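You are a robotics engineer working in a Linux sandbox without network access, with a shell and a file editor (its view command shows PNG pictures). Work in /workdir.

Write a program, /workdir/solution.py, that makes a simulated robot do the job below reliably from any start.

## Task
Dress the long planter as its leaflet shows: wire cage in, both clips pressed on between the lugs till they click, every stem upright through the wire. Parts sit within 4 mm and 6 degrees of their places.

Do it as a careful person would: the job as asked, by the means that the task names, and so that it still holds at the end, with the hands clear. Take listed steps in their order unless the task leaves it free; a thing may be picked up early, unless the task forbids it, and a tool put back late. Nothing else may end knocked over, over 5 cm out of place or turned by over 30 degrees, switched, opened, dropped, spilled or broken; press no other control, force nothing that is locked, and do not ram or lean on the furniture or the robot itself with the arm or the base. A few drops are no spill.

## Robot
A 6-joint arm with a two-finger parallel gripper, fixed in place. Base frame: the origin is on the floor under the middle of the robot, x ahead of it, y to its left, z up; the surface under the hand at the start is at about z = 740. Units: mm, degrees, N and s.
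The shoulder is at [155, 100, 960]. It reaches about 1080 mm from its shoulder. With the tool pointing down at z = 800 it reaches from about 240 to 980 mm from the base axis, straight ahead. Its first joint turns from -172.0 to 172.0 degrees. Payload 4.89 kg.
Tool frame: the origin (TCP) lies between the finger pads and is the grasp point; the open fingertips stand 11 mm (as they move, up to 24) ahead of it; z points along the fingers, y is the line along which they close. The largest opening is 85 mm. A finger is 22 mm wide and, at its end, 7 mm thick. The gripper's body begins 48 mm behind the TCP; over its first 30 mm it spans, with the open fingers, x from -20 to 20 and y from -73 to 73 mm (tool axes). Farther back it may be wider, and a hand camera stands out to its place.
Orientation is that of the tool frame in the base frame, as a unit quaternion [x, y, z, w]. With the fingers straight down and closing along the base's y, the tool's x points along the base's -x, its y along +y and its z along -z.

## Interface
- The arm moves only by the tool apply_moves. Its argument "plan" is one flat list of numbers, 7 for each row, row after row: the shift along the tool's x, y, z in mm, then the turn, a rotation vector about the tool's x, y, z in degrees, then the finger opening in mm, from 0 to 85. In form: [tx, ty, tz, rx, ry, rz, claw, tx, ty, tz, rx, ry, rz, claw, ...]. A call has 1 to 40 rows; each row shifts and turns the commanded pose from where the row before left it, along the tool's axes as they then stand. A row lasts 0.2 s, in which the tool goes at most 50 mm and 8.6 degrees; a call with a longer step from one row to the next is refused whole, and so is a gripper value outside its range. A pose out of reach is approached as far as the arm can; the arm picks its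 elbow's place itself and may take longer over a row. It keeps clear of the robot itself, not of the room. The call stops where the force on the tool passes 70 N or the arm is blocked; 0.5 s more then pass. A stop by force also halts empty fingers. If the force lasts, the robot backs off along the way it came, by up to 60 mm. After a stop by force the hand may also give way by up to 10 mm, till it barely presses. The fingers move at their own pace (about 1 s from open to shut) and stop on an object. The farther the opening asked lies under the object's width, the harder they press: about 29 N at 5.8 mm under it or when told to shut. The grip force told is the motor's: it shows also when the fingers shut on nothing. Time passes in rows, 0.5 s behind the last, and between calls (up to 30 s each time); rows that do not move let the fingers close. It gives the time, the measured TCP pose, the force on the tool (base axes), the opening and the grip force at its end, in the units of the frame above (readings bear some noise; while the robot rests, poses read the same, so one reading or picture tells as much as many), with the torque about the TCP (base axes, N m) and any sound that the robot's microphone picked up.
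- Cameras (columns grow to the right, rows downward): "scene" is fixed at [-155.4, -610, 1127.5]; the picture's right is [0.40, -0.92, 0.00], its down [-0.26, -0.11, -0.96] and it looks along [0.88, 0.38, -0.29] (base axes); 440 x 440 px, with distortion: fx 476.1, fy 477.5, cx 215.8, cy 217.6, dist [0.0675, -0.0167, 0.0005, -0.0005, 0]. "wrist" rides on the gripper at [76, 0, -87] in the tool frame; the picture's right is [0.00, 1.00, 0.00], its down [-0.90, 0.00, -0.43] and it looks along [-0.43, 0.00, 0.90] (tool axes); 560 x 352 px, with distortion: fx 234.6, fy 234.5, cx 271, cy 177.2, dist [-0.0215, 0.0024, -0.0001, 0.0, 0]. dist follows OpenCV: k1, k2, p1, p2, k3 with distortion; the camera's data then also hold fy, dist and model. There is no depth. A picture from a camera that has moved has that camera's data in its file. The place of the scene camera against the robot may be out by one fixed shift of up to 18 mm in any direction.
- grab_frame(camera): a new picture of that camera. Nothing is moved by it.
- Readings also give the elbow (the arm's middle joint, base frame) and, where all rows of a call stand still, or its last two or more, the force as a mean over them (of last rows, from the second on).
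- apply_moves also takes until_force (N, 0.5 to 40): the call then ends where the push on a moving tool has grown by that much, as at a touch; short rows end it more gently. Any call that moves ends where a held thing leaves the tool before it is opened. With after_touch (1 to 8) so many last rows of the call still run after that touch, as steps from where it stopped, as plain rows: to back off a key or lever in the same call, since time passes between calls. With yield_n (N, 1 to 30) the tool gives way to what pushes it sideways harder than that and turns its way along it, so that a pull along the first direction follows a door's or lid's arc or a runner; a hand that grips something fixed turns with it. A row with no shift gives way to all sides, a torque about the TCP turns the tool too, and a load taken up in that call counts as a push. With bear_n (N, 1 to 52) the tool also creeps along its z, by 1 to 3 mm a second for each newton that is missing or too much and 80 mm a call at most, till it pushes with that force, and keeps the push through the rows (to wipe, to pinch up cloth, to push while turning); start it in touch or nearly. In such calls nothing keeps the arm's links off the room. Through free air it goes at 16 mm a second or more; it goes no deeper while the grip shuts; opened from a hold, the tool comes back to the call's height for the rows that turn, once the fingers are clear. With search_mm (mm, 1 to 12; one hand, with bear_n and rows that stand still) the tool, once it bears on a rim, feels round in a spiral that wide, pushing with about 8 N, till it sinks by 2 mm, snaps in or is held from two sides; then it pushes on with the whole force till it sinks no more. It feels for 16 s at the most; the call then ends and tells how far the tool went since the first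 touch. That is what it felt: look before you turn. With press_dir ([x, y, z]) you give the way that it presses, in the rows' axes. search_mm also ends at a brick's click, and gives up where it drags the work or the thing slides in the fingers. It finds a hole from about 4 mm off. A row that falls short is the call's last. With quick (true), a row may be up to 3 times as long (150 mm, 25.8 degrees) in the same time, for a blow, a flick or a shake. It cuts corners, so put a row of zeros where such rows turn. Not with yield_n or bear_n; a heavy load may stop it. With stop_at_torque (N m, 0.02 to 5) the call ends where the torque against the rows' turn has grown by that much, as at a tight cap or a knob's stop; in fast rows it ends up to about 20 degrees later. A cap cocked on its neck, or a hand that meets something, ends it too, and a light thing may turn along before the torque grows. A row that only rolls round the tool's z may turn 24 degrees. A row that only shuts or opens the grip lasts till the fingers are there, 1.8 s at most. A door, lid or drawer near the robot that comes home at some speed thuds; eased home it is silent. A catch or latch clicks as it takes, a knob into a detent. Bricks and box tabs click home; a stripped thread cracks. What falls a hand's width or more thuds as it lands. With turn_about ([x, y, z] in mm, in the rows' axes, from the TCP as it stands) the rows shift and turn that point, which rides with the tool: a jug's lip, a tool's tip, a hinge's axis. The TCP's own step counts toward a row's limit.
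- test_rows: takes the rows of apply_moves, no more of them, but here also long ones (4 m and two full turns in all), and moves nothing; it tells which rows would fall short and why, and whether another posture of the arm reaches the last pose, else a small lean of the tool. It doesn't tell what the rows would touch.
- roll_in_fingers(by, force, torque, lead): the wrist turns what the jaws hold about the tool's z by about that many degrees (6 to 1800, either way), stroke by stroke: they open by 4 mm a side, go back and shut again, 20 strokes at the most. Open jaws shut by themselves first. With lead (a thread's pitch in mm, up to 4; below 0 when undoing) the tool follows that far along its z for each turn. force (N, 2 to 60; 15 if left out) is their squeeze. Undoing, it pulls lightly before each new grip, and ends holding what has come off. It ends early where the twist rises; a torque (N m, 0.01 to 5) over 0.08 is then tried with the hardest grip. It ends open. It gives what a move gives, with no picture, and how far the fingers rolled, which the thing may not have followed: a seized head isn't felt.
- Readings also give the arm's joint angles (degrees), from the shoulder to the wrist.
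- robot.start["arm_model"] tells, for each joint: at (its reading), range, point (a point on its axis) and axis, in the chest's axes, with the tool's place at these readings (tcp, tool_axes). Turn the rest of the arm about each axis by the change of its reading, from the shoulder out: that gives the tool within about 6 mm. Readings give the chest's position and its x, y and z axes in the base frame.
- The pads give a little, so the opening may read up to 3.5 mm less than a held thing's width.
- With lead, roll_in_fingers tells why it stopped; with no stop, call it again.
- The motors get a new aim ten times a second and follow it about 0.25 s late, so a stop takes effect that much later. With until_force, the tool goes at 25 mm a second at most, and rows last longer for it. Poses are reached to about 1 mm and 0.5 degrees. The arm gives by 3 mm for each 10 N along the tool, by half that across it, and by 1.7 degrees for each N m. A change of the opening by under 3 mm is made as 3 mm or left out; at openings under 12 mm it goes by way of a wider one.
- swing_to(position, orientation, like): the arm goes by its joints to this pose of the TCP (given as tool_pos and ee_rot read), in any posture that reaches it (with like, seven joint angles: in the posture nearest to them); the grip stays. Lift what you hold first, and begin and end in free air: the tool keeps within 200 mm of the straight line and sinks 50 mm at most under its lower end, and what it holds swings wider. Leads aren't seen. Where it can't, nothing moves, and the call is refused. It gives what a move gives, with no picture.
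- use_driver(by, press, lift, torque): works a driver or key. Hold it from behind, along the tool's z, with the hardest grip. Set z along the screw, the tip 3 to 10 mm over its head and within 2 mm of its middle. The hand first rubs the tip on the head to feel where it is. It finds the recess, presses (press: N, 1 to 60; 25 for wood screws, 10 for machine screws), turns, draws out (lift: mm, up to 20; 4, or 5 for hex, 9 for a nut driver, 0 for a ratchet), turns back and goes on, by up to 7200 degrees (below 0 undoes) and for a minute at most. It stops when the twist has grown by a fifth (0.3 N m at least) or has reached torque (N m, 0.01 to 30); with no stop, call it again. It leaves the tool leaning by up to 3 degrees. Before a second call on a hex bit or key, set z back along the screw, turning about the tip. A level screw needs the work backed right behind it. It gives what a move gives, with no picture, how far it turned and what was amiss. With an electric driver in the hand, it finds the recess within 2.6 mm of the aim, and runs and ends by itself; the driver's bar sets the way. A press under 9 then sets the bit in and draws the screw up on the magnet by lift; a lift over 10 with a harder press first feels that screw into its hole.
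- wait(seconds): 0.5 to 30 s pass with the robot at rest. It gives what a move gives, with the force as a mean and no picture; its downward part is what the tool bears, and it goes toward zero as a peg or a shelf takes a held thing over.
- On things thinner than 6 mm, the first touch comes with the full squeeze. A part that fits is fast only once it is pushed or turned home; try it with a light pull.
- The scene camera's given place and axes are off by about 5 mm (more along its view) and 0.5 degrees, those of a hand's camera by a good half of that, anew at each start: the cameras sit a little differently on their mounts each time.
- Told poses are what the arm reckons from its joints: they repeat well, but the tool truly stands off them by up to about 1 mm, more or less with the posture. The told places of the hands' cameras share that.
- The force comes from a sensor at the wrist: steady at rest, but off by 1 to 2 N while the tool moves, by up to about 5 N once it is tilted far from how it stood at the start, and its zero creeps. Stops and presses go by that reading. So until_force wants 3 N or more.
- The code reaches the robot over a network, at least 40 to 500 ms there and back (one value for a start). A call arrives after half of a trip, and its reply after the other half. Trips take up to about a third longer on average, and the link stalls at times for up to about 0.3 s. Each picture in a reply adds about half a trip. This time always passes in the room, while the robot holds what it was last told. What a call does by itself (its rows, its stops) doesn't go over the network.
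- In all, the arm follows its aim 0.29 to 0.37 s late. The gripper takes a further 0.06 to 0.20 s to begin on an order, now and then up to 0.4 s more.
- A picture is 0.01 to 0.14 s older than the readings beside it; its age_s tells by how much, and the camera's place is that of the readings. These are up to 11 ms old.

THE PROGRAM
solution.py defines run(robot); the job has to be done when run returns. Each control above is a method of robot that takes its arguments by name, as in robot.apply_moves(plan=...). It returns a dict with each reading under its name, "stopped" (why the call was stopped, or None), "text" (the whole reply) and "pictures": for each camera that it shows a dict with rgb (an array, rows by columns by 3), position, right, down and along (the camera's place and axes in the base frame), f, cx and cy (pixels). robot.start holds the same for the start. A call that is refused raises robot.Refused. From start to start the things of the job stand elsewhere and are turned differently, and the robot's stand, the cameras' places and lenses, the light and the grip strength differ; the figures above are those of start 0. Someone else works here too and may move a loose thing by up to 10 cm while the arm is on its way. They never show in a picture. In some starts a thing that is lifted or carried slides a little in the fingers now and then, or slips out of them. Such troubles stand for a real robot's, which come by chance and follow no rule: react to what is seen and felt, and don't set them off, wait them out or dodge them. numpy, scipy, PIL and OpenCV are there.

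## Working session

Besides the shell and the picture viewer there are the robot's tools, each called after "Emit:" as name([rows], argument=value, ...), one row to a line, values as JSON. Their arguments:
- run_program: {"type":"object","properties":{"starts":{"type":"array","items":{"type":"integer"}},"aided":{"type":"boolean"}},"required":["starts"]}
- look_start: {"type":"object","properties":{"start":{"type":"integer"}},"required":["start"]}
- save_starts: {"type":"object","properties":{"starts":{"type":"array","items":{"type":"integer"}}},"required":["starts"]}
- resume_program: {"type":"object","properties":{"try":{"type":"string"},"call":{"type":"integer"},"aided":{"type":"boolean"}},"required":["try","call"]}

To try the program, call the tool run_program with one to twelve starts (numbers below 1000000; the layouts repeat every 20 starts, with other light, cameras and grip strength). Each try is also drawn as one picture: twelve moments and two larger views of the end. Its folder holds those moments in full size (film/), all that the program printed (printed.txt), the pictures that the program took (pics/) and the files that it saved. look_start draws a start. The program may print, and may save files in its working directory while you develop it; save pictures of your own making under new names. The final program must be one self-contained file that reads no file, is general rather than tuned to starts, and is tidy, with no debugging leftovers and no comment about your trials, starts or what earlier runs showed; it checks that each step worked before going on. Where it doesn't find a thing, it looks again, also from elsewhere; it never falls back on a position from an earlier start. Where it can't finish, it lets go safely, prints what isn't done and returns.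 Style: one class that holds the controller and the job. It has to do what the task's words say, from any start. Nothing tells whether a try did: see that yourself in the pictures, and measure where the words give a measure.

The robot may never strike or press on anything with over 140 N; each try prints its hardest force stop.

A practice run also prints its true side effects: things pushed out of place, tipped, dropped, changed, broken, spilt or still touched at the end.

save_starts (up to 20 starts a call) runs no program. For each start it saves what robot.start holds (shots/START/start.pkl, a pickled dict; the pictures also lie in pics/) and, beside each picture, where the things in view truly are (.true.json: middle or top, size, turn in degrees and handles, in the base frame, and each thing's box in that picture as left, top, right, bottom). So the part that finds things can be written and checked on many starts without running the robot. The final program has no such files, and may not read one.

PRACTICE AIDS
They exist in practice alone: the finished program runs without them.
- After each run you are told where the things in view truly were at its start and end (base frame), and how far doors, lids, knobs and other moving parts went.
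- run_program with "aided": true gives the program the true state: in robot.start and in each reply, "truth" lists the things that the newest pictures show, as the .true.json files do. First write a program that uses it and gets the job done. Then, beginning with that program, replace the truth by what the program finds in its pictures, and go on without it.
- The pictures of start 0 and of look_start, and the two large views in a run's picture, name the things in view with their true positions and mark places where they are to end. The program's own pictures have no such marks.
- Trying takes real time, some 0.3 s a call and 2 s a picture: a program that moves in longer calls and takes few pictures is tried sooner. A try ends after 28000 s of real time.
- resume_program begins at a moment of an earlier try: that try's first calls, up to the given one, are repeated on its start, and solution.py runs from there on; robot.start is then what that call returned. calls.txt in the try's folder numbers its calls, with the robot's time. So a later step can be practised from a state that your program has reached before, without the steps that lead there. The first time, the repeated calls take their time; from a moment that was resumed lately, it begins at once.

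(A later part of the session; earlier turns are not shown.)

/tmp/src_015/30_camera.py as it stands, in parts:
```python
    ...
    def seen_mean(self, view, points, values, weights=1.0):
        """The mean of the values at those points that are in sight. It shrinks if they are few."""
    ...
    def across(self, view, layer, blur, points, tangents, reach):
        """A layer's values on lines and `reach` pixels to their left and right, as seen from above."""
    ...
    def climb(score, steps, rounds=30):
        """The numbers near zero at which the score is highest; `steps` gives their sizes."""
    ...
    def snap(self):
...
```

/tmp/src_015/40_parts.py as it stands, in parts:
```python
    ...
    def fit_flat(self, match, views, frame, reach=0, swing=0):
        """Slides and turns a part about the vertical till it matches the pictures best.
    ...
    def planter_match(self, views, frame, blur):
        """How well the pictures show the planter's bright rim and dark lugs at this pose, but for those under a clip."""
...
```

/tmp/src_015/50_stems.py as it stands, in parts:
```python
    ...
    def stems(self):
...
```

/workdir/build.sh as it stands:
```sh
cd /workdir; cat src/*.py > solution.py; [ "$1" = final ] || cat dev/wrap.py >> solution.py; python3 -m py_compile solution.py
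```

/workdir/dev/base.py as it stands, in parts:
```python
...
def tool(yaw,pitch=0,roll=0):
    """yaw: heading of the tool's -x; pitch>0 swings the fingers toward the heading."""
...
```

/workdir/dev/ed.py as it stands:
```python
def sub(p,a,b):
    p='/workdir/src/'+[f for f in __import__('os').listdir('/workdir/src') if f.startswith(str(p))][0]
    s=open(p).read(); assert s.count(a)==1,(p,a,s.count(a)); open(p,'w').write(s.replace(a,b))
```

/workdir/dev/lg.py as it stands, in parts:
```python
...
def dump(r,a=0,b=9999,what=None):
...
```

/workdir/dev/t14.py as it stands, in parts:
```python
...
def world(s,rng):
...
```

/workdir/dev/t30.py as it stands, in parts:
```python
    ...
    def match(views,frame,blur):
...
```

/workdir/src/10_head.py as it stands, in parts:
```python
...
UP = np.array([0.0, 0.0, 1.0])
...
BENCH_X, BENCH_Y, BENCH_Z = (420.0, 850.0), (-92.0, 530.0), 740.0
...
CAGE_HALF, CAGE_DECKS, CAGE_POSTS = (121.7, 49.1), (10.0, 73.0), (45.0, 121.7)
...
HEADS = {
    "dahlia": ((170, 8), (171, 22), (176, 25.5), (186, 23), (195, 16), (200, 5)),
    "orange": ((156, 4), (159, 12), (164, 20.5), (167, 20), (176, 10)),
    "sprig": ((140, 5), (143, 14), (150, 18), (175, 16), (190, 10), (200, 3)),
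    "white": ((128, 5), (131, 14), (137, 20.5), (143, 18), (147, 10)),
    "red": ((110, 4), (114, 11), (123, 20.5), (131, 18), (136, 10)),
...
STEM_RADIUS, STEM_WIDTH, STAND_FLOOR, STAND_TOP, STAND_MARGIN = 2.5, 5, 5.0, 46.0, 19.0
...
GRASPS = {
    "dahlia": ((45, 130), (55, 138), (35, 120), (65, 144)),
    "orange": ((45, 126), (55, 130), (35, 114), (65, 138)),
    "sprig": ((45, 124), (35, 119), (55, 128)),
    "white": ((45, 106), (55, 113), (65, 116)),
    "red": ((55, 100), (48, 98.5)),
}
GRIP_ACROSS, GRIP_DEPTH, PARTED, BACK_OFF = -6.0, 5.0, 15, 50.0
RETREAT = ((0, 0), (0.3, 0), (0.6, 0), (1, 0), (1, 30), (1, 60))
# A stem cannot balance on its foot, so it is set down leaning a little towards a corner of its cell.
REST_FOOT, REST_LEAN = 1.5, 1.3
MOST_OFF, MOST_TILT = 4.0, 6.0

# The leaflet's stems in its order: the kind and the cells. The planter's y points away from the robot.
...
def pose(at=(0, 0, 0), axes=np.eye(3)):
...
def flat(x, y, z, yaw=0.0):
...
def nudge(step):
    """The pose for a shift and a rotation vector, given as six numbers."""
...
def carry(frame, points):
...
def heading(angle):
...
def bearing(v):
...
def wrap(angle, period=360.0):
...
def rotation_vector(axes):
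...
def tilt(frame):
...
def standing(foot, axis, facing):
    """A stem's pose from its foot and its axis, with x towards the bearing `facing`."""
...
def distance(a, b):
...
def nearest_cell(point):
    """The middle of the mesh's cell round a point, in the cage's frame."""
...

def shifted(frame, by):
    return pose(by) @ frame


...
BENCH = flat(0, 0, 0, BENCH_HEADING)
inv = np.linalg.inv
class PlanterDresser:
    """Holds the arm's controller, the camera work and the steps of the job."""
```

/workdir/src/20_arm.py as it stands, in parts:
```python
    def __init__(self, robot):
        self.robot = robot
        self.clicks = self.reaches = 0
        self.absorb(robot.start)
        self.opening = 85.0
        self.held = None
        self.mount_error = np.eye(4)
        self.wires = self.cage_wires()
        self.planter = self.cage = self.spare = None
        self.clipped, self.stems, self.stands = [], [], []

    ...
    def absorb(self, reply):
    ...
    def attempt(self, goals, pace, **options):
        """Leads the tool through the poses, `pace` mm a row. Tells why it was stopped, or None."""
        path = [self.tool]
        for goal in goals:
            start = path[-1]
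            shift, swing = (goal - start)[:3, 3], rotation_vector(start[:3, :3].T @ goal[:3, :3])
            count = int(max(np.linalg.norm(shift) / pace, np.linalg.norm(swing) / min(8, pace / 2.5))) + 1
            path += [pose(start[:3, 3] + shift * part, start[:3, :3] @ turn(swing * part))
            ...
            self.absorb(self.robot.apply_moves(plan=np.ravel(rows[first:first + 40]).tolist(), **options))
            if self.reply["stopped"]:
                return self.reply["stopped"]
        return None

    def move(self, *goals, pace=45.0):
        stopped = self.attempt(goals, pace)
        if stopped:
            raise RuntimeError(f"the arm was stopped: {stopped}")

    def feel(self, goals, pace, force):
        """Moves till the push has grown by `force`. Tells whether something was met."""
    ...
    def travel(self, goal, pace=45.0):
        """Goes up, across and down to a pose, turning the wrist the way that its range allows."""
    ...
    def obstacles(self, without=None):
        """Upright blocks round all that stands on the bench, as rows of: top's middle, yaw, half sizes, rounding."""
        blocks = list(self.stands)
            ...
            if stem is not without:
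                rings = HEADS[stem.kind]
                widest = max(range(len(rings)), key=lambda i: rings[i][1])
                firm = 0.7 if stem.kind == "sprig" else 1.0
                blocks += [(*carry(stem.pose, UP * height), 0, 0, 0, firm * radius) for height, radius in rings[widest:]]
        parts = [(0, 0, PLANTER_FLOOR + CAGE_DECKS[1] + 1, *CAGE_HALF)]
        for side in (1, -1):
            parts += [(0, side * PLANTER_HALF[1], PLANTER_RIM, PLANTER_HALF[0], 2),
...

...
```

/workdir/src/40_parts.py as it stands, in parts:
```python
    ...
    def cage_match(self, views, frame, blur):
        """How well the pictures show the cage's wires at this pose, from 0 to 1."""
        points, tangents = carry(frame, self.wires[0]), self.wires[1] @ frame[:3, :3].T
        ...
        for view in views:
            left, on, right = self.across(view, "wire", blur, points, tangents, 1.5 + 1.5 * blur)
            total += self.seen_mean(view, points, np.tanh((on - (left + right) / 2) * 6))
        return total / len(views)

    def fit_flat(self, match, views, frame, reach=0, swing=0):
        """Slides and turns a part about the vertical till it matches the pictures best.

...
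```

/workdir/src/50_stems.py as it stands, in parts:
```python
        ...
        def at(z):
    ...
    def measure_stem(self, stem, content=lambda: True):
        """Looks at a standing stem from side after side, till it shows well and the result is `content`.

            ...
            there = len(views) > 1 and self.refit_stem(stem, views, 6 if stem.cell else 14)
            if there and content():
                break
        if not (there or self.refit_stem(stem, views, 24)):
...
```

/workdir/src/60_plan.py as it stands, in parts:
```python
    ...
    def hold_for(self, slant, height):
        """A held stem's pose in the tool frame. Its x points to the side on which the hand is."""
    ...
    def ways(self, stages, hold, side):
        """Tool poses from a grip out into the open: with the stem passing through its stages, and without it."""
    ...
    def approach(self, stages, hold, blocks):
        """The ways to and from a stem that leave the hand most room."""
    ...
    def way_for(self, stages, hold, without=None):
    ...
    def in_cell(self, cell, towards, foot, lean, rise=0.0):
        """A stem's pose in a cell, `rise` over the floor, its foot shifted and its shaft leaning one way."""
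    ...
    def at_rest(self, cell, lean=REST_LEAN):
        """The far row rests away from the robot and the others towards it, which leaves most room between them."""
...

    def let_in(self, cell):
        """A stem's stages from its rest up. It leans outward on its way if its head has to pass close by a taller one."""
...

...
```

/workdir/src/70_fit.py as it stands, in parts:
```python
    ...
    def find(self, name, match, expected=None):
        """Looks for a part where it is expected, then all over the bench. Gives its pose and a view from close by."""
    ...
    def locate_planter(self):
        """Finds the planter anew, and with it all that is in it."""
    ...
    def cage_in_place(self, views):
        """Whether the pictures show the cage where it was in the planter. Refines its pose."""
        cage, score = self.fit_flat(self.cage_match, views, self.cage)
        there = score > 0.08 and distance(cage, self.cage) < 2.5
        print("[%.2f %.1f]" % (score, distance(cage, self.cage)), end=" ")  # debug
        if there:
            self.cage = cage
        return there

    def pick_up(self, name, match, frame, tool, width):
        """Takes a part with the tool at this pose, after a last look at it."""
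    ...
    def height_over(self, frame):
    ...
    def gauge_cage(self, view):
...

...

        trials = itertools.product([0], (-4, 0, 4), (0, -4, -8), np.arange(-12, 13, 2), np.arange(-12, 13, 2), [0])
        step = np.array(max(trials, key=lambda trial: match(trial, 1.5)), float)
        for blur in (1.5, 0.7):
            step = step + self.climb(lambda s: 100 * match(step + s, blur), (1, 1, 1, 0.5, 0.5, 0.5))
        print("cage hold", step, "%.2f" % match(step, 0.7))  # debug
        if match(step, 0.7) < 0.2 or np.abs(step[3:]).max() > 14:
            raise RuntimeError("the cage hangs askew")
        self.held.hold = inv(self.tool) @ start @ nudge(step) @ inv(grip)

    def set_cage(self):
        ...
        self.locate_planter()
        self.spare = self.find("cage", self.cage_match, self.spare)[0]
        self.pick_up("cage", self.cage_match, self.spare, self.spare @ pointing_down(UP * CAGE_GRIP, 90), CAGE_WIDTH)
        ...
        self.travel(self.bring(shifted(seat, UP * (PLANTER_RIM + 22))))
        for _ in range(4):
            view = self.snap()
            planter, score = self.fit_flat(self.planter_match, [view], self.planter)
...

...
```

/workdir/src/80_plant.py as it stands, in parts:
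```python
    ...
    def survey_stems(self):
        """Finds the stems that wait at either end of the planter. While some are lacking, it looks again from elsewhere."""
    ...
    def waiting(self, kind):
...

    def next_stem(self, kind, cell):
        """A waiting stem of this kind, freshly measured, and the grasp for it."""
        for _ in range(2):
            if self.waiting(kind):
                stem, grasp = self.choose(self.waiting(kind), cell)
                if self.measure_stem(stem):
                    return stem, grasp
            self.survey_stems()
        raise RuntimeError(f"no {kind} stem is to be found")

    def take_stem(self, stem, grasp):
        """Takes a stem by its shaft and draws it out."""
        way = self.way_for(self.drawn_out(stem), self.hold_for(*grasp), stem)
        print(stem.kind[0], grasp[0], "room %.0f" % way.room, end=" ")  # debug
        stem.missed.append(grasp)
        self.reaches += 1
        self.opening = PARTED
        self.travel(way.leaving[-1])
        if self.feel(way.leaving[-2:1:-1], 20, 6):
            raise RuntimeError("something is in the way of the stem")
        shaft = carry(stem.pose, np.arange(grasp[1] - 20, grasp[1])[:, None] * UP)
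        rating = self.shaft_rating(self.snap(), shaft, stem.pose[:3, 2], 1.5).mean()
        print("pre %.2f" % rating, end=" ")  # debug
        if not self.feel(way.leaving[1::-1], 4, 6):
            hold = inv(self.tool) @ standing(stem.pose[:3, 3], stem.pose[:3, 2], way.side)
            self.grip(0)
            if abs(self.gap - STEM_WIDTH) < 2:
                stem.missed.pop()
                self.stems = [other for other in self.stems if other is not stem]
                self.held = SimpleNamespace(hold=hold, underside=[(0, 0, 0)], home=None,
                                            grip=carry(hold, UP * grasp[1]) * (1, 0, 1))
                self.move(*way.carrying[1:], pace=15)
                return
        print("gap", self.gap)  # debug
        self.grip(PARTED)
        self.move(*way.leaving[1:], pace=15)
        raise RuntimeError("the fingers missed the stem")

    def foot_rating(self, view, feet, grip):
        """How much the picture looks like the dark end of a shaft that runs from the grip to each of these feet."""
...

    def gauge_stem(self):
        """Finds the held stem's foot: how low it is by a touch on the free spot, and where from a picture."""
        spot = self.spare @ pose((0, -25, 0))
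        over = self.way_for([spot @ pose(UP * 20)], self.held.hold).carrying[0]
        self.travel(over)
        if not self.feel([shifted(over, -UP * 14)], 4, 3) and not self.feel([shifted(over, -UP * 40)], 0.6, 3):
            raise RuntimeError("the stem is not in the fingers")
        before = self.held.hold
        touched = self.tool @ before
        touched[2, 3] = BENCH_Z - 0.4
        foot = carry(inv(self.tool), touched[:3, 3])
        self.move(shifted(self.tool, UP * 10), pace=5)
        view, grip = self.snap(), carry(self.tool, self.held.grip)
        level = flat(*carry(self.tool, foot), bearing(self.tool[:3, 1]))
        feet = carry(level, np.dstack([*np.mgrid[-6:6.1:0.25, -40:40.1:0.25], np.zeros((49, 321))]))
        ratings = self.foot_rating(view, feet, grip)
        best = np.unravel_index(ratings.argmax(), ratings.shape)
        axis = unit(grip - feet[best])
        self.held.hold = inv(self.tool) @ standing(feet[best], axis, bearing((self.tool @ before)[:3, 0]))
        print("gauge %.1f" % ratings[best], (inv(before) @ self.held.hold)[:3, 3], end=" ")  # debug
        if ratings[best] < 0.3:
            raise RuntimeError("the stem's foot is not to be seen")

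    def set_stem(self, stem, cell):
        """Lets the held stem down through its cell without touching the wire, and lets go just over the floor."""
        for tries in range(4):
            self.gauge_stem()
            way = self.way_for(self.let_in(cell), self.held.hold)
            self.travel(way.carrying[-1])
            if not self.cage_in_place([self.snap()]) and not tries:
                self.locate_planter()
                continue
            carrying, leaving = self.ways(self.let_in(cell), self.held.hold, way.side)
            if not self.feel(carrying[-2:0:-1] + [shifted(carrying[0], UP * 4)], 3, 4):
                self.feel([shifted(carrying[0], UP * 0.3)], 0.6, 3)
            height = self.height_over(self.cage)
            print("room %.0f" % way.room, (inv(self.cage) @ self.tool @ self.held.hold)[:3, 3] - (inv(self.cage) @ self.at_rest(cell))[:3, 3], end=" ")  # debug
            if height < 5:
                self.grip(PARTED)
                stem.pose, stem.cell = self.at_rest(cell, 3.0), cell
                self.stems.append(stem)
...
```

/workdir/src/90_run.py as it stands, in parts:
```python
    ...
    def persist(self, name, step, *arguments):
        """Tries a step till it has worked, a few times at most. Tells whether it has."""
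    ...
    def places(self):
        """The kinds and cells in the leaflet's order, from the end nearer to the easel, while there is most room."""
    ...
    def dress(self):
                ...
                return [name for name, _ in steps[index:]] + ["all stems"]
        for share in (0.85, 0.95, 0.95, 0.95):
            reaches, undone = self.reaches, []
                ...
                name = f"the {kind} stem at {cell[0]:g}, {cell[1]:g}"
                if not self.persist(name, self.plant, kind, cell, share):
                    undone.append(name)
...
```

```bash
cd /workdir && python3 - <<'E'
import re,glob,collections
d=collections.defaultdict(list)
for f in glob.glob('runs/020*/printed.txt'):
    t=open(f).read()
    for m in re.finditer(r'(\w) (\d+) room (-?\d+) pre ([\d.]+) (\w+)',t): d[m[1],m[5]].append(float(m[4]))
for k in sorted(d): print(k,sorted(d[k])[:14],len(d[k]))
E
sed -n 1,40p runs/020_start4/printed.txt | cut -c1-210; cat dev/t11.py
```

```text
('d', 'gap') [0.0, 0.0, 0.05, 0.08, 0.15, 0.2] 6
('d', 'gauge') [0.21, 0.46, 0.51, 0.68, 0.72] 5
('o', 'gap') [0.0, 0.0, 0.0, 0.0, 0.01, 0.18, 0.23, 0.35, 0.37, 0.4, 0.46, 0.47, 0.51, 0.61] 17
('o', 'gauge') [0.21, 0.27, 0.31, 0.35, 0.37, 0.49, 0.49, 0.5, 0.51, 0.52, 0.52, 0.57, 0.62, 0.62] 21
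('r', 'gauge') [0.08, 0.09, 0.15, 0.16, 0.22, 0.27, 0.29, 0.31, 0.37, 0.4, 0.41, 0.41, 0.48, 0.5] 36
('r', 'the') [0.38] 1
('s', 'gauge') [0.0, 0.07, 0.08, 0.1, 0.13, 0.14, 0.19, 0.2, 0.21, 0.21, 0.24, 0.25, 0.29, 0.3] 18
('w', 'gap') [0.19, 0.23, 0.29, 0.37, 0.38, 0.53, 0.54, 0.58] 8
('w', 'gauge') [0.04, 0.05, 0.16, 0.2, 0.23, 0.25, 0.26, 0.28, 0.3, 0.31, 0.34, 0.37, 0.39, 0.41] 41
('w', 'the') [0.44] 1
find planter 0.73 1.7
find cage 0.43 0.1
planter 0.60 0.2
cage hold [-0.  -0.4  0.4  0.2  0.1 -0. ] 0.59
cage z 1.2
find planter 0.79 0.3
cage [-0.6  0.   5.5]
stems sdrowwrrosrww
find planter 0.80 0.1
find clip 0.74 2.0
[0.34 0.5] (0,0) 4.0 pressed 1 2.6 [-3.6  2.1  3.6]
find planter 0.76 0.1
find clip 0.73 2.8
[0.55 0.3] (0,0) 0.8 pressed 1 -0.7 [-2.8  1.6  4. ]
find planter 0.81 0.4
d 45 room 21 pre 0.72 gauge 1.5 [-0.3  0.5  0.5] [0.40 0.0] room 19 [0.1 0.8 0.3] [0.20 0.3] => d 2 [ 0.  -1.1] 3.1 True
o 45 room 20 pre 0.69 gauge 1.5 [-0.8 -0.3  0.3] [0.18 0.4] room 12 [0.1 1.  0.4] [0.18 0.5] => o 2 [-1.3  1. ] 4.6 True
o 45 room 10 pre 0.69 gauge 1.5 [ 1.2 -0.2  0.4] [0.39 0.4] room 11 [0.2 0.9 1.1] [0.19 0.2] => o 2 [ 2.5 -0.4] 4.0 True
s 45 room 20 pre 0.38 gauge 1.3 [-0.3 -0.7  0.6] [0.12 0.9] room 9 [0.2 0.  0.3] [0.28 0.3] => s 2 [-1.1 -0.5] 3.5 True
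s 35 room 4 pre 0.25 gauge 1.3 [1.5 0.2 0.4] [0.35 1.0] room 5 [ 0.2  1.6 -0.1] [0.26 0.4] => s 2 [-0.1 -3.4] 1.7 True
w 45 room 21 pre 0.73 gauge 1.5 [-1.3  0.5  0.3] [0.36 0.2] room 12 [0.2 0.4 0.2] [0.24 0.2] => w 2 [0.8 2.6] 2.5 True
w 45 room 22 pre 0.72 gauge 1.5 [-1.5  0.7 -1.8] [0.25 0.7] room 1 [-0.2  0.3  0.2] [0.24 0.9] => w 2 [-0.1 -2.6] 4.9 True
w 45 room 16 pre 0.64 gauge 1.5 [-0.3 -0.7  0.2] [0.31 0.1] room 14 [ 0.1 -0.3  0.2] [0.21 0.0] => w 3 [1.6 2.8] 4.5 True
w 45 room 20 pre 0.70 gauge 1.5 [-0.8  0.   2.3] [0.23 0.5] room 1 [ 0.  -0.3  0.4] [0.19 0.4] => w 5 [ 0.1 -4.1] 7.0 False
the white stem at 22.5, -39: the stem stands askew
[0.21 0.1] => w 5 [ 0.4 -4.1] 6.8 False
w 45 room -8 pre 0.62 gauge 1.5 [-1.2 -0.2  0.3] [0.23 0.7] room 2 [-0.7  0.4  0.7] [0.21 0.6] => w 2 [ 0.1 -1. ] 3.4 True
r 55 room 31 pre 0.50 gauge 1.7 [-0.7  0.5  0.4] [0.08 0.9] find planter 0.56 0.3
gauge 1.8 [-0.  -0.  -0.3] [0.08 0.5] room 5 [-1.  -0.7  0.6] [0.12 0.5] => r 5 [-4.1  3.4] 6.4 False
the red stem at -67.5, 39: the stem stands askew
[0.15 0.3] => r 5 [-3.7  2.5] 6.0 False
r 48 room 4 pre 0.16 gauge 1.7 [-2.5  0.2 -0.1] [0.09 1.1] room 5 [0.3 0.8 0.4] [0.18 0.9] => r 5 [-3.3  3.6] 7.0 False
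the red stem at -67.5, 39: the stem stands askew
[0.11 0.3] => r 5 [-3.7  3. ] 6.8 False
r 55 room 2 pre 0.40 gauge 1.7 [-2.8  0.2 -0.3] [0.09 1.3] room 4 [-0.5 -1.  -0.1] [0.17 0.9] => r 5 [-3.6  2.9] 5.8 False
the red stem at -67.5, 39: the stem stands askew
[0.17 0.1] => r 5 [-3.8  1.9] 6.0 False
r 48 room 4 pre 0.55 gauge 1.6 [-2.3 -0.  -0.5] [0.10 1.1] room 6 [ 0.9  0.3 -0. ] [0.19 0.9] => r 3 [-1.2  3.3] 4.1 False
the red stem at -67.5, 39: the stem stands askew
r 55 room 64 pre 0.69 gauge 1.8 [-1.2 -1.   0.1] [0.23 0.6] room 6 [-0.1  0.3  0.7] [0.16 0.4] => r 5 [1.4 3.4] 1.8 False
exec(open('/workdir/dev/t14.py').read())
rng=np.random.default_rng(0)
for s in map(int,sys.argv[1].split(',')):
    j,T=world(s,rng); t0=time.time(); py=bearing(j.planter[:3,0])
    o=''
    for i,(k,cell) in enumerate(j.places()):
        if not j.waiting(k): o+=' no '+k; continue
        st,g=j.choose(j.waiting(k),cell); h=j.hold_for(*g)
        a=j.approach(j.drawn_out(st),h,j.obstacles(st))
        j.stems=[w for w in j.stems if w is not st]
        b=j.approach(j.let_in(cell),h,j.obstacles()); st.pose=j.at_rest(cell,3.2); st.cell=cell; j.stems.append(st)
        if min(a.room,b.room)<5: o+=' %d%s%d:%.0f/%.0f'%(i,k[0],g[0],a.room,b.room)
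    print(s,'%.0fs'%(time.time()-t0),'u%d y%d'%(carry(inv(BENCH),j.planter[:3,3])[0],wrap(py+135)),o,flush=True)
```

```bash
cd /workdir && cp -r src /tmp/src_020 && cat > /tmp/ed1.py <<'E'
exec(open('/workdir/dev/ed.py').read())
# --- commanded pose
sub(20,'''        self.absorb(robot.start)
        self.opening = 85.0
''','''        self.absorb(robot.start)
        self.aim, self.opening = self.tool, 85.0
''')
sub(20,'''        path = [self.tool]
''','''        path = [self.aim]
''')
sub(20,'''            if self.reply["stopped"]:
                return self.reply["stopped"]
        return None
''','''            if self.reply["stopped"]:
                self.aim = self.tool
                return self.reply["stopped"]
        # Rows count from the arm's own aim, which is not told. The pose reached scatters round it.
        miss = inv(path[-1]) @ self.tool
        miss = np.r_[miss[:3, 3], rotation_vector(miss[:3, :3])]
        self.aim = path[-1] @ nudge(0.35 * miss) if np.linalg.norm(miss) < 3 else self.tool
        return None
''')
# --- wires, green or glinting
sub(40,'''            left, on, right = self.across(view, "wire", blur, points, tangents, 1.5 + 1.5 * blur)
            total += self.seen_mean(view, points, np.tanh((on - (left + right) / 2) * 6))
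''','''            left, on, right = self.across(view, "wire", blur, points, tangents, 1.5 + 1.5 * blur)
            green = on - (left + right) / 2
            left, on, right = self.across(view, "grey", blur, points, tangents, 1.5 + 1.5 * blur)
            glint = np.maximum(on - np.maximum(left, right), 0)
            total += self.seen_mean(view, points, np.tanh(6 * green + 2 * glint))
''')
sub(40,'''"""How well the pictures show the cage's wires at this pose, from 0 to 1."""''','''"""How well the pictures show the cage's wires, green or glinting, at this pose, from 0 to 1."""''')
sub(70,'''        cage, score = self.fit_flat(self.cage_match, views, self.cage)
        there = score > 0.08 and distance(cage, self.cage) < 2.5
        print("[%.2f %.1f]" % (score, distance(cage, self.cage)), end=" ")  # debug
        if there:
            self.cage = cage
        return there
''','''        cage, score = self.fit_flat(self.cage_match, views, self.cage)
        there = score > 0.12 and distance(cage, self.cage) < 3 and self.planter_match(views, self.planter, 1.2) > 0.25
        print("[%.2f %.1f %.2f]" % (score, distance(cage, self.cage), self.planter_match(views, self.planter, 1.2)), end=" ")  # debug
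        if there:
            shift = inv(self.cage) @ cage
            self.cage = self.cage @ flat(*shift[:3, 3] * 0.6, bearing(shift[:3, 0]) * 0.6)
        return there
''')
sub(70,'''        trials = itertools.product([0], (-4, 0, 4), (0, -4, -8), np.arange(-12, 13, 2), np.arange(-12, 13, 2), [0])
        step = np.array(max(trials, key=lambda trial: match(trial, 1.5)), float)
        for blur in (1.5, 0.7):
            step = step + self.climb(lambda s: 100 * match(step + s, blur), (1, 1, 1, 0.5, 0.5, 0.5))
        print("cage hold", step, "%.2f" % match(step, 0.7))  # debug
        if match(step, 0.7) < 0.2 or np.abs(step[3:]).max() > 14:
''','''        def refined(step):
            for blur in (1.5, 0.7):
                step = step + self.climb(lambda s: 100 * match(step + s, blur), (1, 1, 1, 0.5, 0.5, 0.5))
            return step

        trials = itertools.product([0], (-4, 0, 4), range(0, -10, -2), range(-10, 11, 2), (-4, 0, 4), [0])
        starts = np.array([np.zeros(6), *sorted(trials, key=lambda trial: match(trial, 1.5))[-6:]])
        step = max(map(refined, starts), key=lambda step: match(step, 0.7))
        print("cage hold", step, "%.2f" % match(step, 0.7))  # debug
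        if match(step, 0.7) < 0.35 or np.abs(step[3:]).max() > 10:
''')
sub(70,'''self.find("cage", self.cage_match, self.spare)[0]''','''self.find("cage", self.cage_match)[0]''')
sub(70,'''        for _ in range(4):
            view = self.snap()''','''        for _ in range(2):
            view = self.snap()''')
# --- plan
sub(10,'''REST_FOOT, REST_LEAN = 1.5, 1.3
MOST_OFF, MOST_TILT = 4.0, 6.0
''','''REST_FOOT, REST_LEAN = 1.2, 1.5
MOST_OFF, MOST_TILT = 4.0, 6.0

# How long the robot goes on trying, in seconds.
PATIENCE = 2700
''')
s=open('/workdir/src/60_plan.py').read()
a=s.index('    def let_in(')
s=s[:a]+'''    def passing_lean(self, kind, cell):
        """The bearing and the lean that keep a stem's head clearest of the planted heads as it goes through its cell."""
        height, radius = widest(kind)
        heads = [(carry(inv(self.cage) @ stem.pose, UP * widest(stem.kind)[0]), widest(stem.kind)[1])
                 for stem in self.stems if stem.cell not in (None, cell) and widest(stem.kind)[0] >= height]

        def cost(option):
            slope = heading(option[0])[:2] * np.tan(np.radians(option[1]))
            gaps = [np.linalg.norm(cell + slope * (at[2] - CAGE_DECKS[1]) - at[:2]) - radius - other for at, other in heads]
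            return sum(max(6 - gap, 0) ** 2 for gap in gaps) + 0.5 * option[1]

        return min(itertools.product(range(0, 360, 30), (0, 4, 8)), key=cost)

    def let_in(self, kind, cell):
        """A stem's stages from its rest up: upright till its foot is over the lower deck, then leaning in the upper one."""
        towards, lean = self.passing_lean(kind, cell)
        stages = [self.at_rest(cell), self.in_cell(cell, 0, 0, 0, 15)]
        for rise in (17, 45, 73, 90):
            foot = -max(CAGE_DECKS[1] - rise, 0) * np.tan(np.radians(lean))
            stages.append(self.in_cell(cell, towards, foot, lean, rise))
        return stages

    def cell_of(self, stem):
        """The cell of the upper deck through which a planted stem goes."""
        return nearest_cell(carry(inv(self.cage) @ stem.pose, UP * CAGE_DECKS[1]))

    def drawn_out(self, stem):
        """A stem's stages from where it stands up into the open."""
        if not stem.cell:
            return [stem.pose @ pose(UP * rise) for rise in (0, 45, 90)]
        cell = self.cell_of(stem)
        astray = np.linalg.norm((inv(self.cage) @ stem.pose)[:2, 3] - cell) > 8
        return [stem.pose, *[stem.pose @ pose(UP * 14)] * int(astray), *self.let_in(stem.kind, cell)[1:]]

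    def choose(self, stems, *routes):
        """The stem and the grasp that leave most room on these routes, each of which gives a stem's stages."""
        options = []
        for rank, grasp in enumerate(GRASPS[stems[0].kind]):
            hold = self.hold_for(*grasp)
            for stem in stems:
                rooms = [self.approach(route(stem), hold, self.obstacles(stem)).room for route in routes]
                worth = min(*rooms, 7) + 0.02 * np.minimum(rooms, 20).sum() - 0.3 * rank - 5 * stem.missed.count(grasp)
                options.append((worth, stem, grasp, min(rooms)))
        return max(options, key=lambda option: option[0])[1:]
'''
open('/workdir/src/60_plan.py','w').write(s)
sub(10,'''def shifted(frame, by):''','''def widest(kind):
    """The height and the radius of a head where it is widest."""
    return max(HEADS[kind], key=lambda ring: ring[1])


def shifted(frame, by):''')
sub(20,'''                rings = HEADS[stem.kind]
                widest = max(range(len(rings)), key=lambda i: rings[i][1])
                firm = 0.7 if stem.kind == "sprig" else 1.0
                blocks += [(*carry(stem.pose, UP * height), 0, 0, 0, firm * radius) for height, radius in rings[widest:]]
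''','''                firm = 0.7 if stem.kind == "sprig" else 1.0
                blocks += [(*carry(stem.pose, UP * height), 0, 0, 0, firm * radius)
                           for height, radius in HEADS[stem.kind] if height >= widest(stem.kind)[0]]
''')
E
python3 /tmp/ed1.py; cat dev/t14.py | head -40
```

```text
exec(open('/workdir/dev/h.py').read())
import json
def things(s):
    T={}
    for f in glob.glob(f'/workdir/shots/{s}/pics/*.true.json'):
        d=json.load(open(f)); d=d if isinstance(d,list) else d.get('things',d)
        for t in d: T[t['name'],tuple(t['centre'])]=t
    return list(T.values())
def world(s,rng):
    T=things(s); j=blank()
    p=[t for t in T if 'planter' in t['name']][0]; j.planter=facing_away(flat(*p['centre'][:2],740,p['yaw'])); j.cage=j.planter@pose(UP*5.5)
    for t in T:
        for k in HEADS:
            if k in t['name']:
                ax=unit(UP+.052*heading(rng.uniform(0,360))); j.stems.append(SimpleNamespace(kind=k,cell=None,missed=[],pose=standing(np.array([*t['centre'][:2],745])-ax*[1,1,0]*HEADS[k][-1][0]/2,ax,0)))
    j.note_stands()
    return j,T
def why(j,tool,gap,without=None):
    B=j.obstacles(without); P=j.hand_points(round(gap)); out=[]
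    W=np.vstack([carry(tool,P)]+[q+60*AROUND for q in j.wrist(tool)[0]]); L=carry(inv(tool),W)
    for i,(x,y,z,yaw,a,b,r) in enumerate(B):
        n=W-(x,y,z); al=np.abs(n[:,0]*np.cos(yaw)+n[:,1]*np.sin(yaw))-a; ac=np.abs(n[:,1]*np.cos(yaw)-n[:,0]*np.sin(yaw))-b
        d=outside(outside(al,ac)-r,n[:,2]); k=d.argmin(); out.append((d[k],np.round(carry(inv(BENCH),(x,y,z))),r,np.round(L[k])))
    o=min(out,key=lambda o:o[0]); return 'furn %.0f blk %.0f %s r%.0f hand %s'%(j.clearance(tool,P,[]),*o)
```

```bash
cd /workdir && cat > /tmp/ed2.py <<'E'
exec(open('/workdir/dev/ed.py').read())
s=open('/workdir/src/80_plant.py').read()
a=s.index('    def next_stem('); b=s.index('    def foot_rating('); c=s.index('    def gauge_stem(')
s=s[:a]+'''    def next_stem(self, kind, cell):
        """A waiting stem of this kind, freshly measured, and the grasp for it."""
        for surveyed in (False, True):
            if surveyed:
                self.survey_stems()
            if self.waiting(kind):
                stem, grasp, _ = self.choose(self.waiting(kind), self.drawn_out, lambda stem: self.let_in(kind, cell))
                if self.measure_stem(stem):
                    return stem, grasp
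        raise RuntimeError(f"no {kind} stem is to be found")

    def take_stem(self, stem, grasp, stages):
        """Takes a stem by its shaft and leads it through the stages. Gives the side from which the hand holds it."""
        way = self.way_for(stages, self.hold_for(*grasp), stem)
        print(stem.kind[0], grasp[0], "room %.0f" % way.room, end=" ")  # debug
        stem.missed.append(grasp)
        self.reaches += 1
        self.opening = PARTED
        self.travel(way.leaving[-1])
        if self.feel(way.leaving[-2:1:-1], 20, 6):
            raise RuntimeError("something is in the way of the stem")
        if not self.feel(way.leaving[1::-1], 4, 6):
            hold = inv(self.tool) @ standing(stem.pose[:3, 3], stem.pose[:3, 2], way.side)
            self.grip(0)
            if abs(self.gap - STEM_WIDTH) < 2:
                stem.missed.pop()
                self.stems = [other for other in self.stems if other is not stem]
                self.held = SimpleNamespace(hold=hold, underside=[(0, 0, 0)], home=None,
                                            grip=carry(hold, UP * grasp[1]) * (1, 0, 1))
                self.move(*way.carrying[1:], pace=8 if stem.cell else 15)
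                return way.side
        print("gap", self.gap)  # debug
        self.grip(PARTED)
        self.move(*way.leaving[1:], pace=15)
        raise RuntimeError("the fingers missed the stem")

'''+s[b:c]+'''    def gauge_stem(self):
        """Finds the held stem's foot: how low it is by a touch on the free spot, and where from a picture."""
        spot = self.spare @ pose((0, -25, 0))
        over = self.way_for([spot @ pose(UP * 20)], self.held.hold).carrying[0]
        self.travel(over)
        if not self.feel([shifted(over, -UP * 14)], 4, 3) and not self.feel([shifted(over, -UP * 40)], 0.6, 3):
            raise RuntimeError("the stem is not in the fingers")
        before = self.held.hold
        touched = self.tool @ before
        touched[2, 3] = BENCH_Z - 0.4
        foot = carry(inv(self.tool), touched[:3, 3])
        self.move(shifted(self.tool, UP * 10), pace=5)
        view, grip = self.snap(), carry(self.tool, self.held.grip)
        level = flat(*carry(self.tool, foot), bearing((self.tool @ before)[:3, 0]))
        offsets = np.dstack([*np.mgrid[-40:40.1:0.25, -6:6.1:0.25], np.zeros((321, 49))])
        ratings = self.foot_rating(view, carry(level, offsets), grip)
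        if ratings.max() < 0.3:
            raise RuntimeError("the stem's foot is not to be seen")
        offset = offsets[np.unravel_index(ratings.argmax(), ratings.shape)] + (FOOT_BLUR, 0, 0)
        print("gauge %.1f" % ratings.max(), offset[:2], "%.1f" % (foot - before[:3, 3])[2], end=" ")  # debug
        # Where the stem has not slid, the picture and the measure before the grasp are equally good.
        if abs(offset[0]) < 3:
            offset[0] /= 2
        foot = carry(level, offset)
        self.held.hold = inv(self.tool) @ standing(foot, grip - foot, bearing(level[:3, 0]))

    def lower_stem(self, stem, cell, stages, side):
        """Leads the held stem down its stages without touching the wire, and lets go just over the floor.

        If something is in the way, it goes back up instead. Tells whether the stem is in.
        """
        carrying, leaving = self.ways(stages, self.held.hold, side)
        if any(tool is None for tool in carrying + leaving):
            raise RuntimeError("the cell is out of reach")
        if not self.feel(carrying[:0:-1] + [shifted(carrying[0], UP * 4)], 3, 4):
            self.feel([shifted(carrying[0], UP * 0.3)], 0.6, 3)
        print((inv(self.cage) @ self.tool @ self.held.hold)[:3, 3] - (inv(self.cage) @ self.at_rest(cell))[:3, 3], end=" ")  # debug
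        if self.height_over(self.cage) > 4:
            way_up = self.ways(self.let_in(stem.kind, cell), self.held.hold, side)[0]
            self.move(*[tool for tool in way_up if tool is not None and tool[2, 3] > self.tool[2, 3] + 3], pace=8)
            return False
        self.grip(PARTED)
        stem.pose, stem.cell = self.at_rest(cell, 3.5), cell
        self.stems.append(stem)
        self.move(*leaving[1:], pace=15)
        return True

    def set_stem(self, stem, cell):
        """Brings the held stem into its cell."""
        for tries in range(3):
            self.gauge_stem()
            way = self.way_for(self.let_in(stem.kind, cell), self.held.hold)
            self.travel(way.carrying[-1])
            there = self.cage_in_place([self.snap()])
            print("room %.0f" % way.room, "%d/%d" % self.passing_lean(stem.kind, cell), end=" ")  # debug
            if not there and not tries:
                self.locate_planter()
            elif self.lower_stem(stem, cell, self.let_in(stem.kind, cell), way.side):
                return
        raise RuntimeError("the stem does not go through the wire")

    def reset_stem(self, stem):
        """Sets a planted stem anew, if the hand has room: within its cell, or by way of the open if it is in another."""
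        cell = stem.cell
        in_cell = np.allclose(self.cell_of(stem), cell)
        stages = self.drawn_out(stem)[:-4 if in_cell else None]
        _, grasp, room = self.choose([stem], lambda _: stages, lambda _: self.let_in(stem.kind, cell)[:2 if in_cell else None])
        print("reset", in_cell, "%.0f" % room, end=" ")  # debug
        if room < -2:
            return False
        side = self.take_stem(stem, grasp, stages)
        if not (in_cell and self.lower_stem(stem, cell, self.let_in(stem.kind, cell)[:2], side)):
            self.set_stem(stem, cell)
        return True

    def stands_well(self, stem, share):
        """Whether a planted stem is seen upright in its cell, within this share of what is allowed."""
        def well():
            foot = (inv(self.cage) @ stem.pose)[:2, 3]
            return np.linalg.norm(foot - stem.cell) < share * MOST_OFF and tilt(stem.pose) < share * MOST_TILT

        views = self.measure_stem(stem, well)
        if not views:
            self.stems = [other for other in self.stems if other is not stem]
            raise RuntimeError("the stem is not in its cell")
        self.cage_in_place(views)
        print("=>", stem.kind[0], len(views), (inv(self.cage) @ stem.pose)[:2, 3] - stem.cell, "%.1f" % tilt(stem.pose), "%d" % bearing((inv(self.cage) @ stem.pose)[:3, 2]), well())  # debug
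        return well()

    def plant(self, kind, cell, share):
        """Sees to it that a stem stands in the cell, and sets it anew till it stands well. Tells whether it does."""
        stem = next((stem for stem in self.stems if stem.cell == cell), None)
        if stem is None:
            stem, grasp = self.next_stem(kind, cell)
            self.take_stem(stem, grasp, self.drawn_out(stem))
            self.set_stem(stem, cell)
        for resets in range(3):
            if self.stands_well(stem, share):
                return True
            if resets == 2 or not self.reset_stem(stem):
                return False
'''
open('/workdir/src/80_plant.py','w').write(s)
sub(10,'''GRIP_ACROSS, GRIP_DEPTH''','''FOOT_BLUR = 1.5
GRIP_ACROSS, GRIP_DEPTH''')
sub(50,'''            if there and content():
                break''','''            if there and (content() or len(views) > 3):
                break''')
sub(90,'''        for _ in range(4):
            try:
                step(*arguments)
                return True
''','''        for _ in range(4):
            try:
                return step(*arguments) is not False
''')
sub(90,'''        for share in (0.85, 0.95, 0.95, 0.95):''','''        for share in (0.85, 0.97, 0.97):''')
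sub(90,'''                if not self.persist(name, self.plant, kind, cell, share):''','''                if self.reply["time_s"] > PATIENCE or not self.persist(name, self.plant, kind, cell, share):''')
E
python3 /tmp/ed2.py
cat > dev/wrap.py <<'E'


import pickle, sys, traceback, time
CAP = 700
class Enough(BaseException): pass
class Spy:
    def __init__(s, robot):
        s.r = robot; s.start = robot.start; s.Refused = robot.Refused; s.log = []; s.job = None; s.t0 = time.time()
    def __getattr__(s, name):
        def call(**k):
            if len(s.log) >= CAP or time.time() - s.t0 > 2700: raise Enough()
            d = getattr(s.r, name)(**k)
            f = sys._getframe(1); names = []
            while f and f.f_code.co_name != 'run': names.append(f.f_code.co_name); f = f.f_back
            e = {x: d.get(x) for x in ('stopped', 'time_s', 'tool_pos', 'ee_rot', 'force', 'wrist_torque', 'finger_gap', 'truth')}
            e.update(n=len(s.log) + 1, call=name, where='<'.join(names), heard=[x for x in d['text'].split('\n') if 'heard' in x], opts={a: b for a, b in k.items() if a != 'plan'}, real=time.time() - s.t0)
            j = s.job
            if j: e['state'] = pickle.dumps({k: getattr(j, k) for k in 'mount_error planter cage spare stems stands clipped tool aim gap opening held'.split()})
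            s.log.append(e)
            return d
        return call
def run(robot):
    import builtins, io
    np.set_printoptions(suppress=True, precision=1, linewidth=200)
    spy = Spy(robot); job = PlanterDresser(spy); spy.job = job
    out = io.StringIO(); globals()['print'] = lambda *a, **k: builtins.print(*a, **k, file=out)
    try: job.run()
    except Enough: print('CAP')
    except Exception: print(traceback.format_exc()[-700:])
    finally:
        pickle.dump(spy.log, open('log.pkl', 'wb')); open('out.txt', 'w').write(out.getvalue())
        builtins.print(out.getvalue().strip().split('\n')[-1][-200:], len(spy.log), 'calls', job.reply['time_s'], 'cpu %.0f real %.0f' % (time.process_time(), time.time() - spy.t0))
E
cat > dev/t11.py <<'E'
exec(open('/workdir/dev/t14.py').read())
rng=np.random.default_rng(0)
for s in map(int,sys.argv[1].split(',')):
    j,T=world(s,rng); t0=time.time(); py=bearing(j.planter[:3,0])
    o=''
    for i,(k,cell) in enumerate(j.places()):
        if not j.waiting(k): o+=' no '+k; continue
        st,g,_=j.choose(j.waiting(k),j.drawn_out,lambda s:j.let_in(k,cell)); h=j.hold_for(*g)
        a=j.approach(j.drawn_out(st),h,j.obstacles(st))
        j.stems=[w for w in j.stems if w is not st]
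        b=j.approach(j.let_in(k,cell),h,j.obstacles()); pl=j.passing_lean(k,cell); st.pose=j.at_rest(cell,3.5); st.cell=cell; j.stems.append(st)
        stg=j.drawn_out(st)[:-4]; r=j.choose([st],lambda _:stg)[2]
        if min(a.room,b.room,r)<5 or len(sys.argv)>2: o+=' %d%s%d:%.0f/%.0f/%.0f(%d/%d)'%(i,k[0],g[0],a.room,b.room,r,*pl)
    o+='\n   end '+' '.join('%s%.0f'%(st.kind[0],j.choose([st],lambda _:j.drawn_out(st)[:-4])[2]) for st in j.stems if st.cell)
    print(s,'%.0fs'%(time.time()-t0),'u%d y%d'%(carry(inv(BENCH),j.planter[:3,3])[0],wrap(py+135)),o,flush=True)
E
sh build.sh; (python3 dev/t11.py 4,15,0 v & python3 dev/t11.py 8,1,2,3; wait)
```

```text
4 42s u685 y-15  0d45:20/19/18(0/0) 1o45:21/12/11(150/4) 2o45:9/10/11(0/4) 3s45:21/9/9(0/0) 4s35:4/6/9(0/0) 5w45:20/13/12(0/0) 6w45:20/1/1(270/8) 7w45:14/11/12(0/0) 8w65:22/3/3(270/8) 9r55:21/6/2(0/0) 10r55:85/6/5(0/0) 11r55:32/7/6(270/8) 12r55:47/7/6(270/8)
   end d-2 o-2 o-1 s9 s9 w-12 w0 w-7 w0 r2 r5 r6 r6
8 43s u671 y10  4s35:5/6/9(0/0) 6w45:21/3/3(270/8) 8w45:20/3/3(270/8)
   end d-5 o-6 o-2 s9 s9 w-12 w-1 w-8 w-1 r5 r5 r6 r6
15 41s u654 y5  0d45:27/19/19(0/0) 1o45:20/10/8(0/4) 2o45:8/7/9(150/4) 3s45:21/9/9(0/0) 4s35:6/6/9(0/0) 5w45:20/13/12(0/0) 6w65:18/3/3(270/8) 7w45:20/11/12(0/0) 8w55:10/3/3(270/8) 9r55:21/6/5(0/0) 10r55:52/6/5(0/0) 11r55:33/7/6(270/8) 12r55:53/7/6(270/8)
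   end d-9 o-6 o-6 s9 s9 w-12 w0 w-7 w0 r5 r5 r6 r6
1 45s u685 y8  6w45:21/3/3(270/8) 8w45:7/3/3(270/8)
   end d-5 o-6 o-3 s9 s9 w-13 w-1 w-11 w-1 r5 r5 r5 r6
0 41s u693 y-14  0d45:22/19/18(0/0) 1o45:21/13/13(150/4) 2o45:13/9/10(0/4) 3s45:20/9/9(0/0) 4s35:6/6/9(0/0) 5w45:21/13/11(0/0) 6w45:22/1/1(270/8) 7w45:18/11/12(0/0) 8w45:21/3/3(270/8) 9r48:21/5/3(0/0) 10r55:26/6/5(0/0) 11r55:73/6/6(270/8) 12r55:87/7/5(270/8)
   end d-2 o-2 o-2 s9 s9 w-13 w-1 w-8 w-0 r3 r5 r6 r5
2 40s u680 y0  6w45:20/3/3(270/8) 8w45:21/3/3(270/8) 10r55:32/6/4(0/0)
   end d-5 o-4 o-6 s9 s9 w-13 w-1 w-13 w-1 r5 r4 r6 r6
3 35s u692 y12  6w45:20/3/2(270/8) 8w45:11/3/3(270/8)
   end d-3 o-6 o-2 s9 s9 w-15 w-1 w-11 w-1 r5 r5 r6 r5
```

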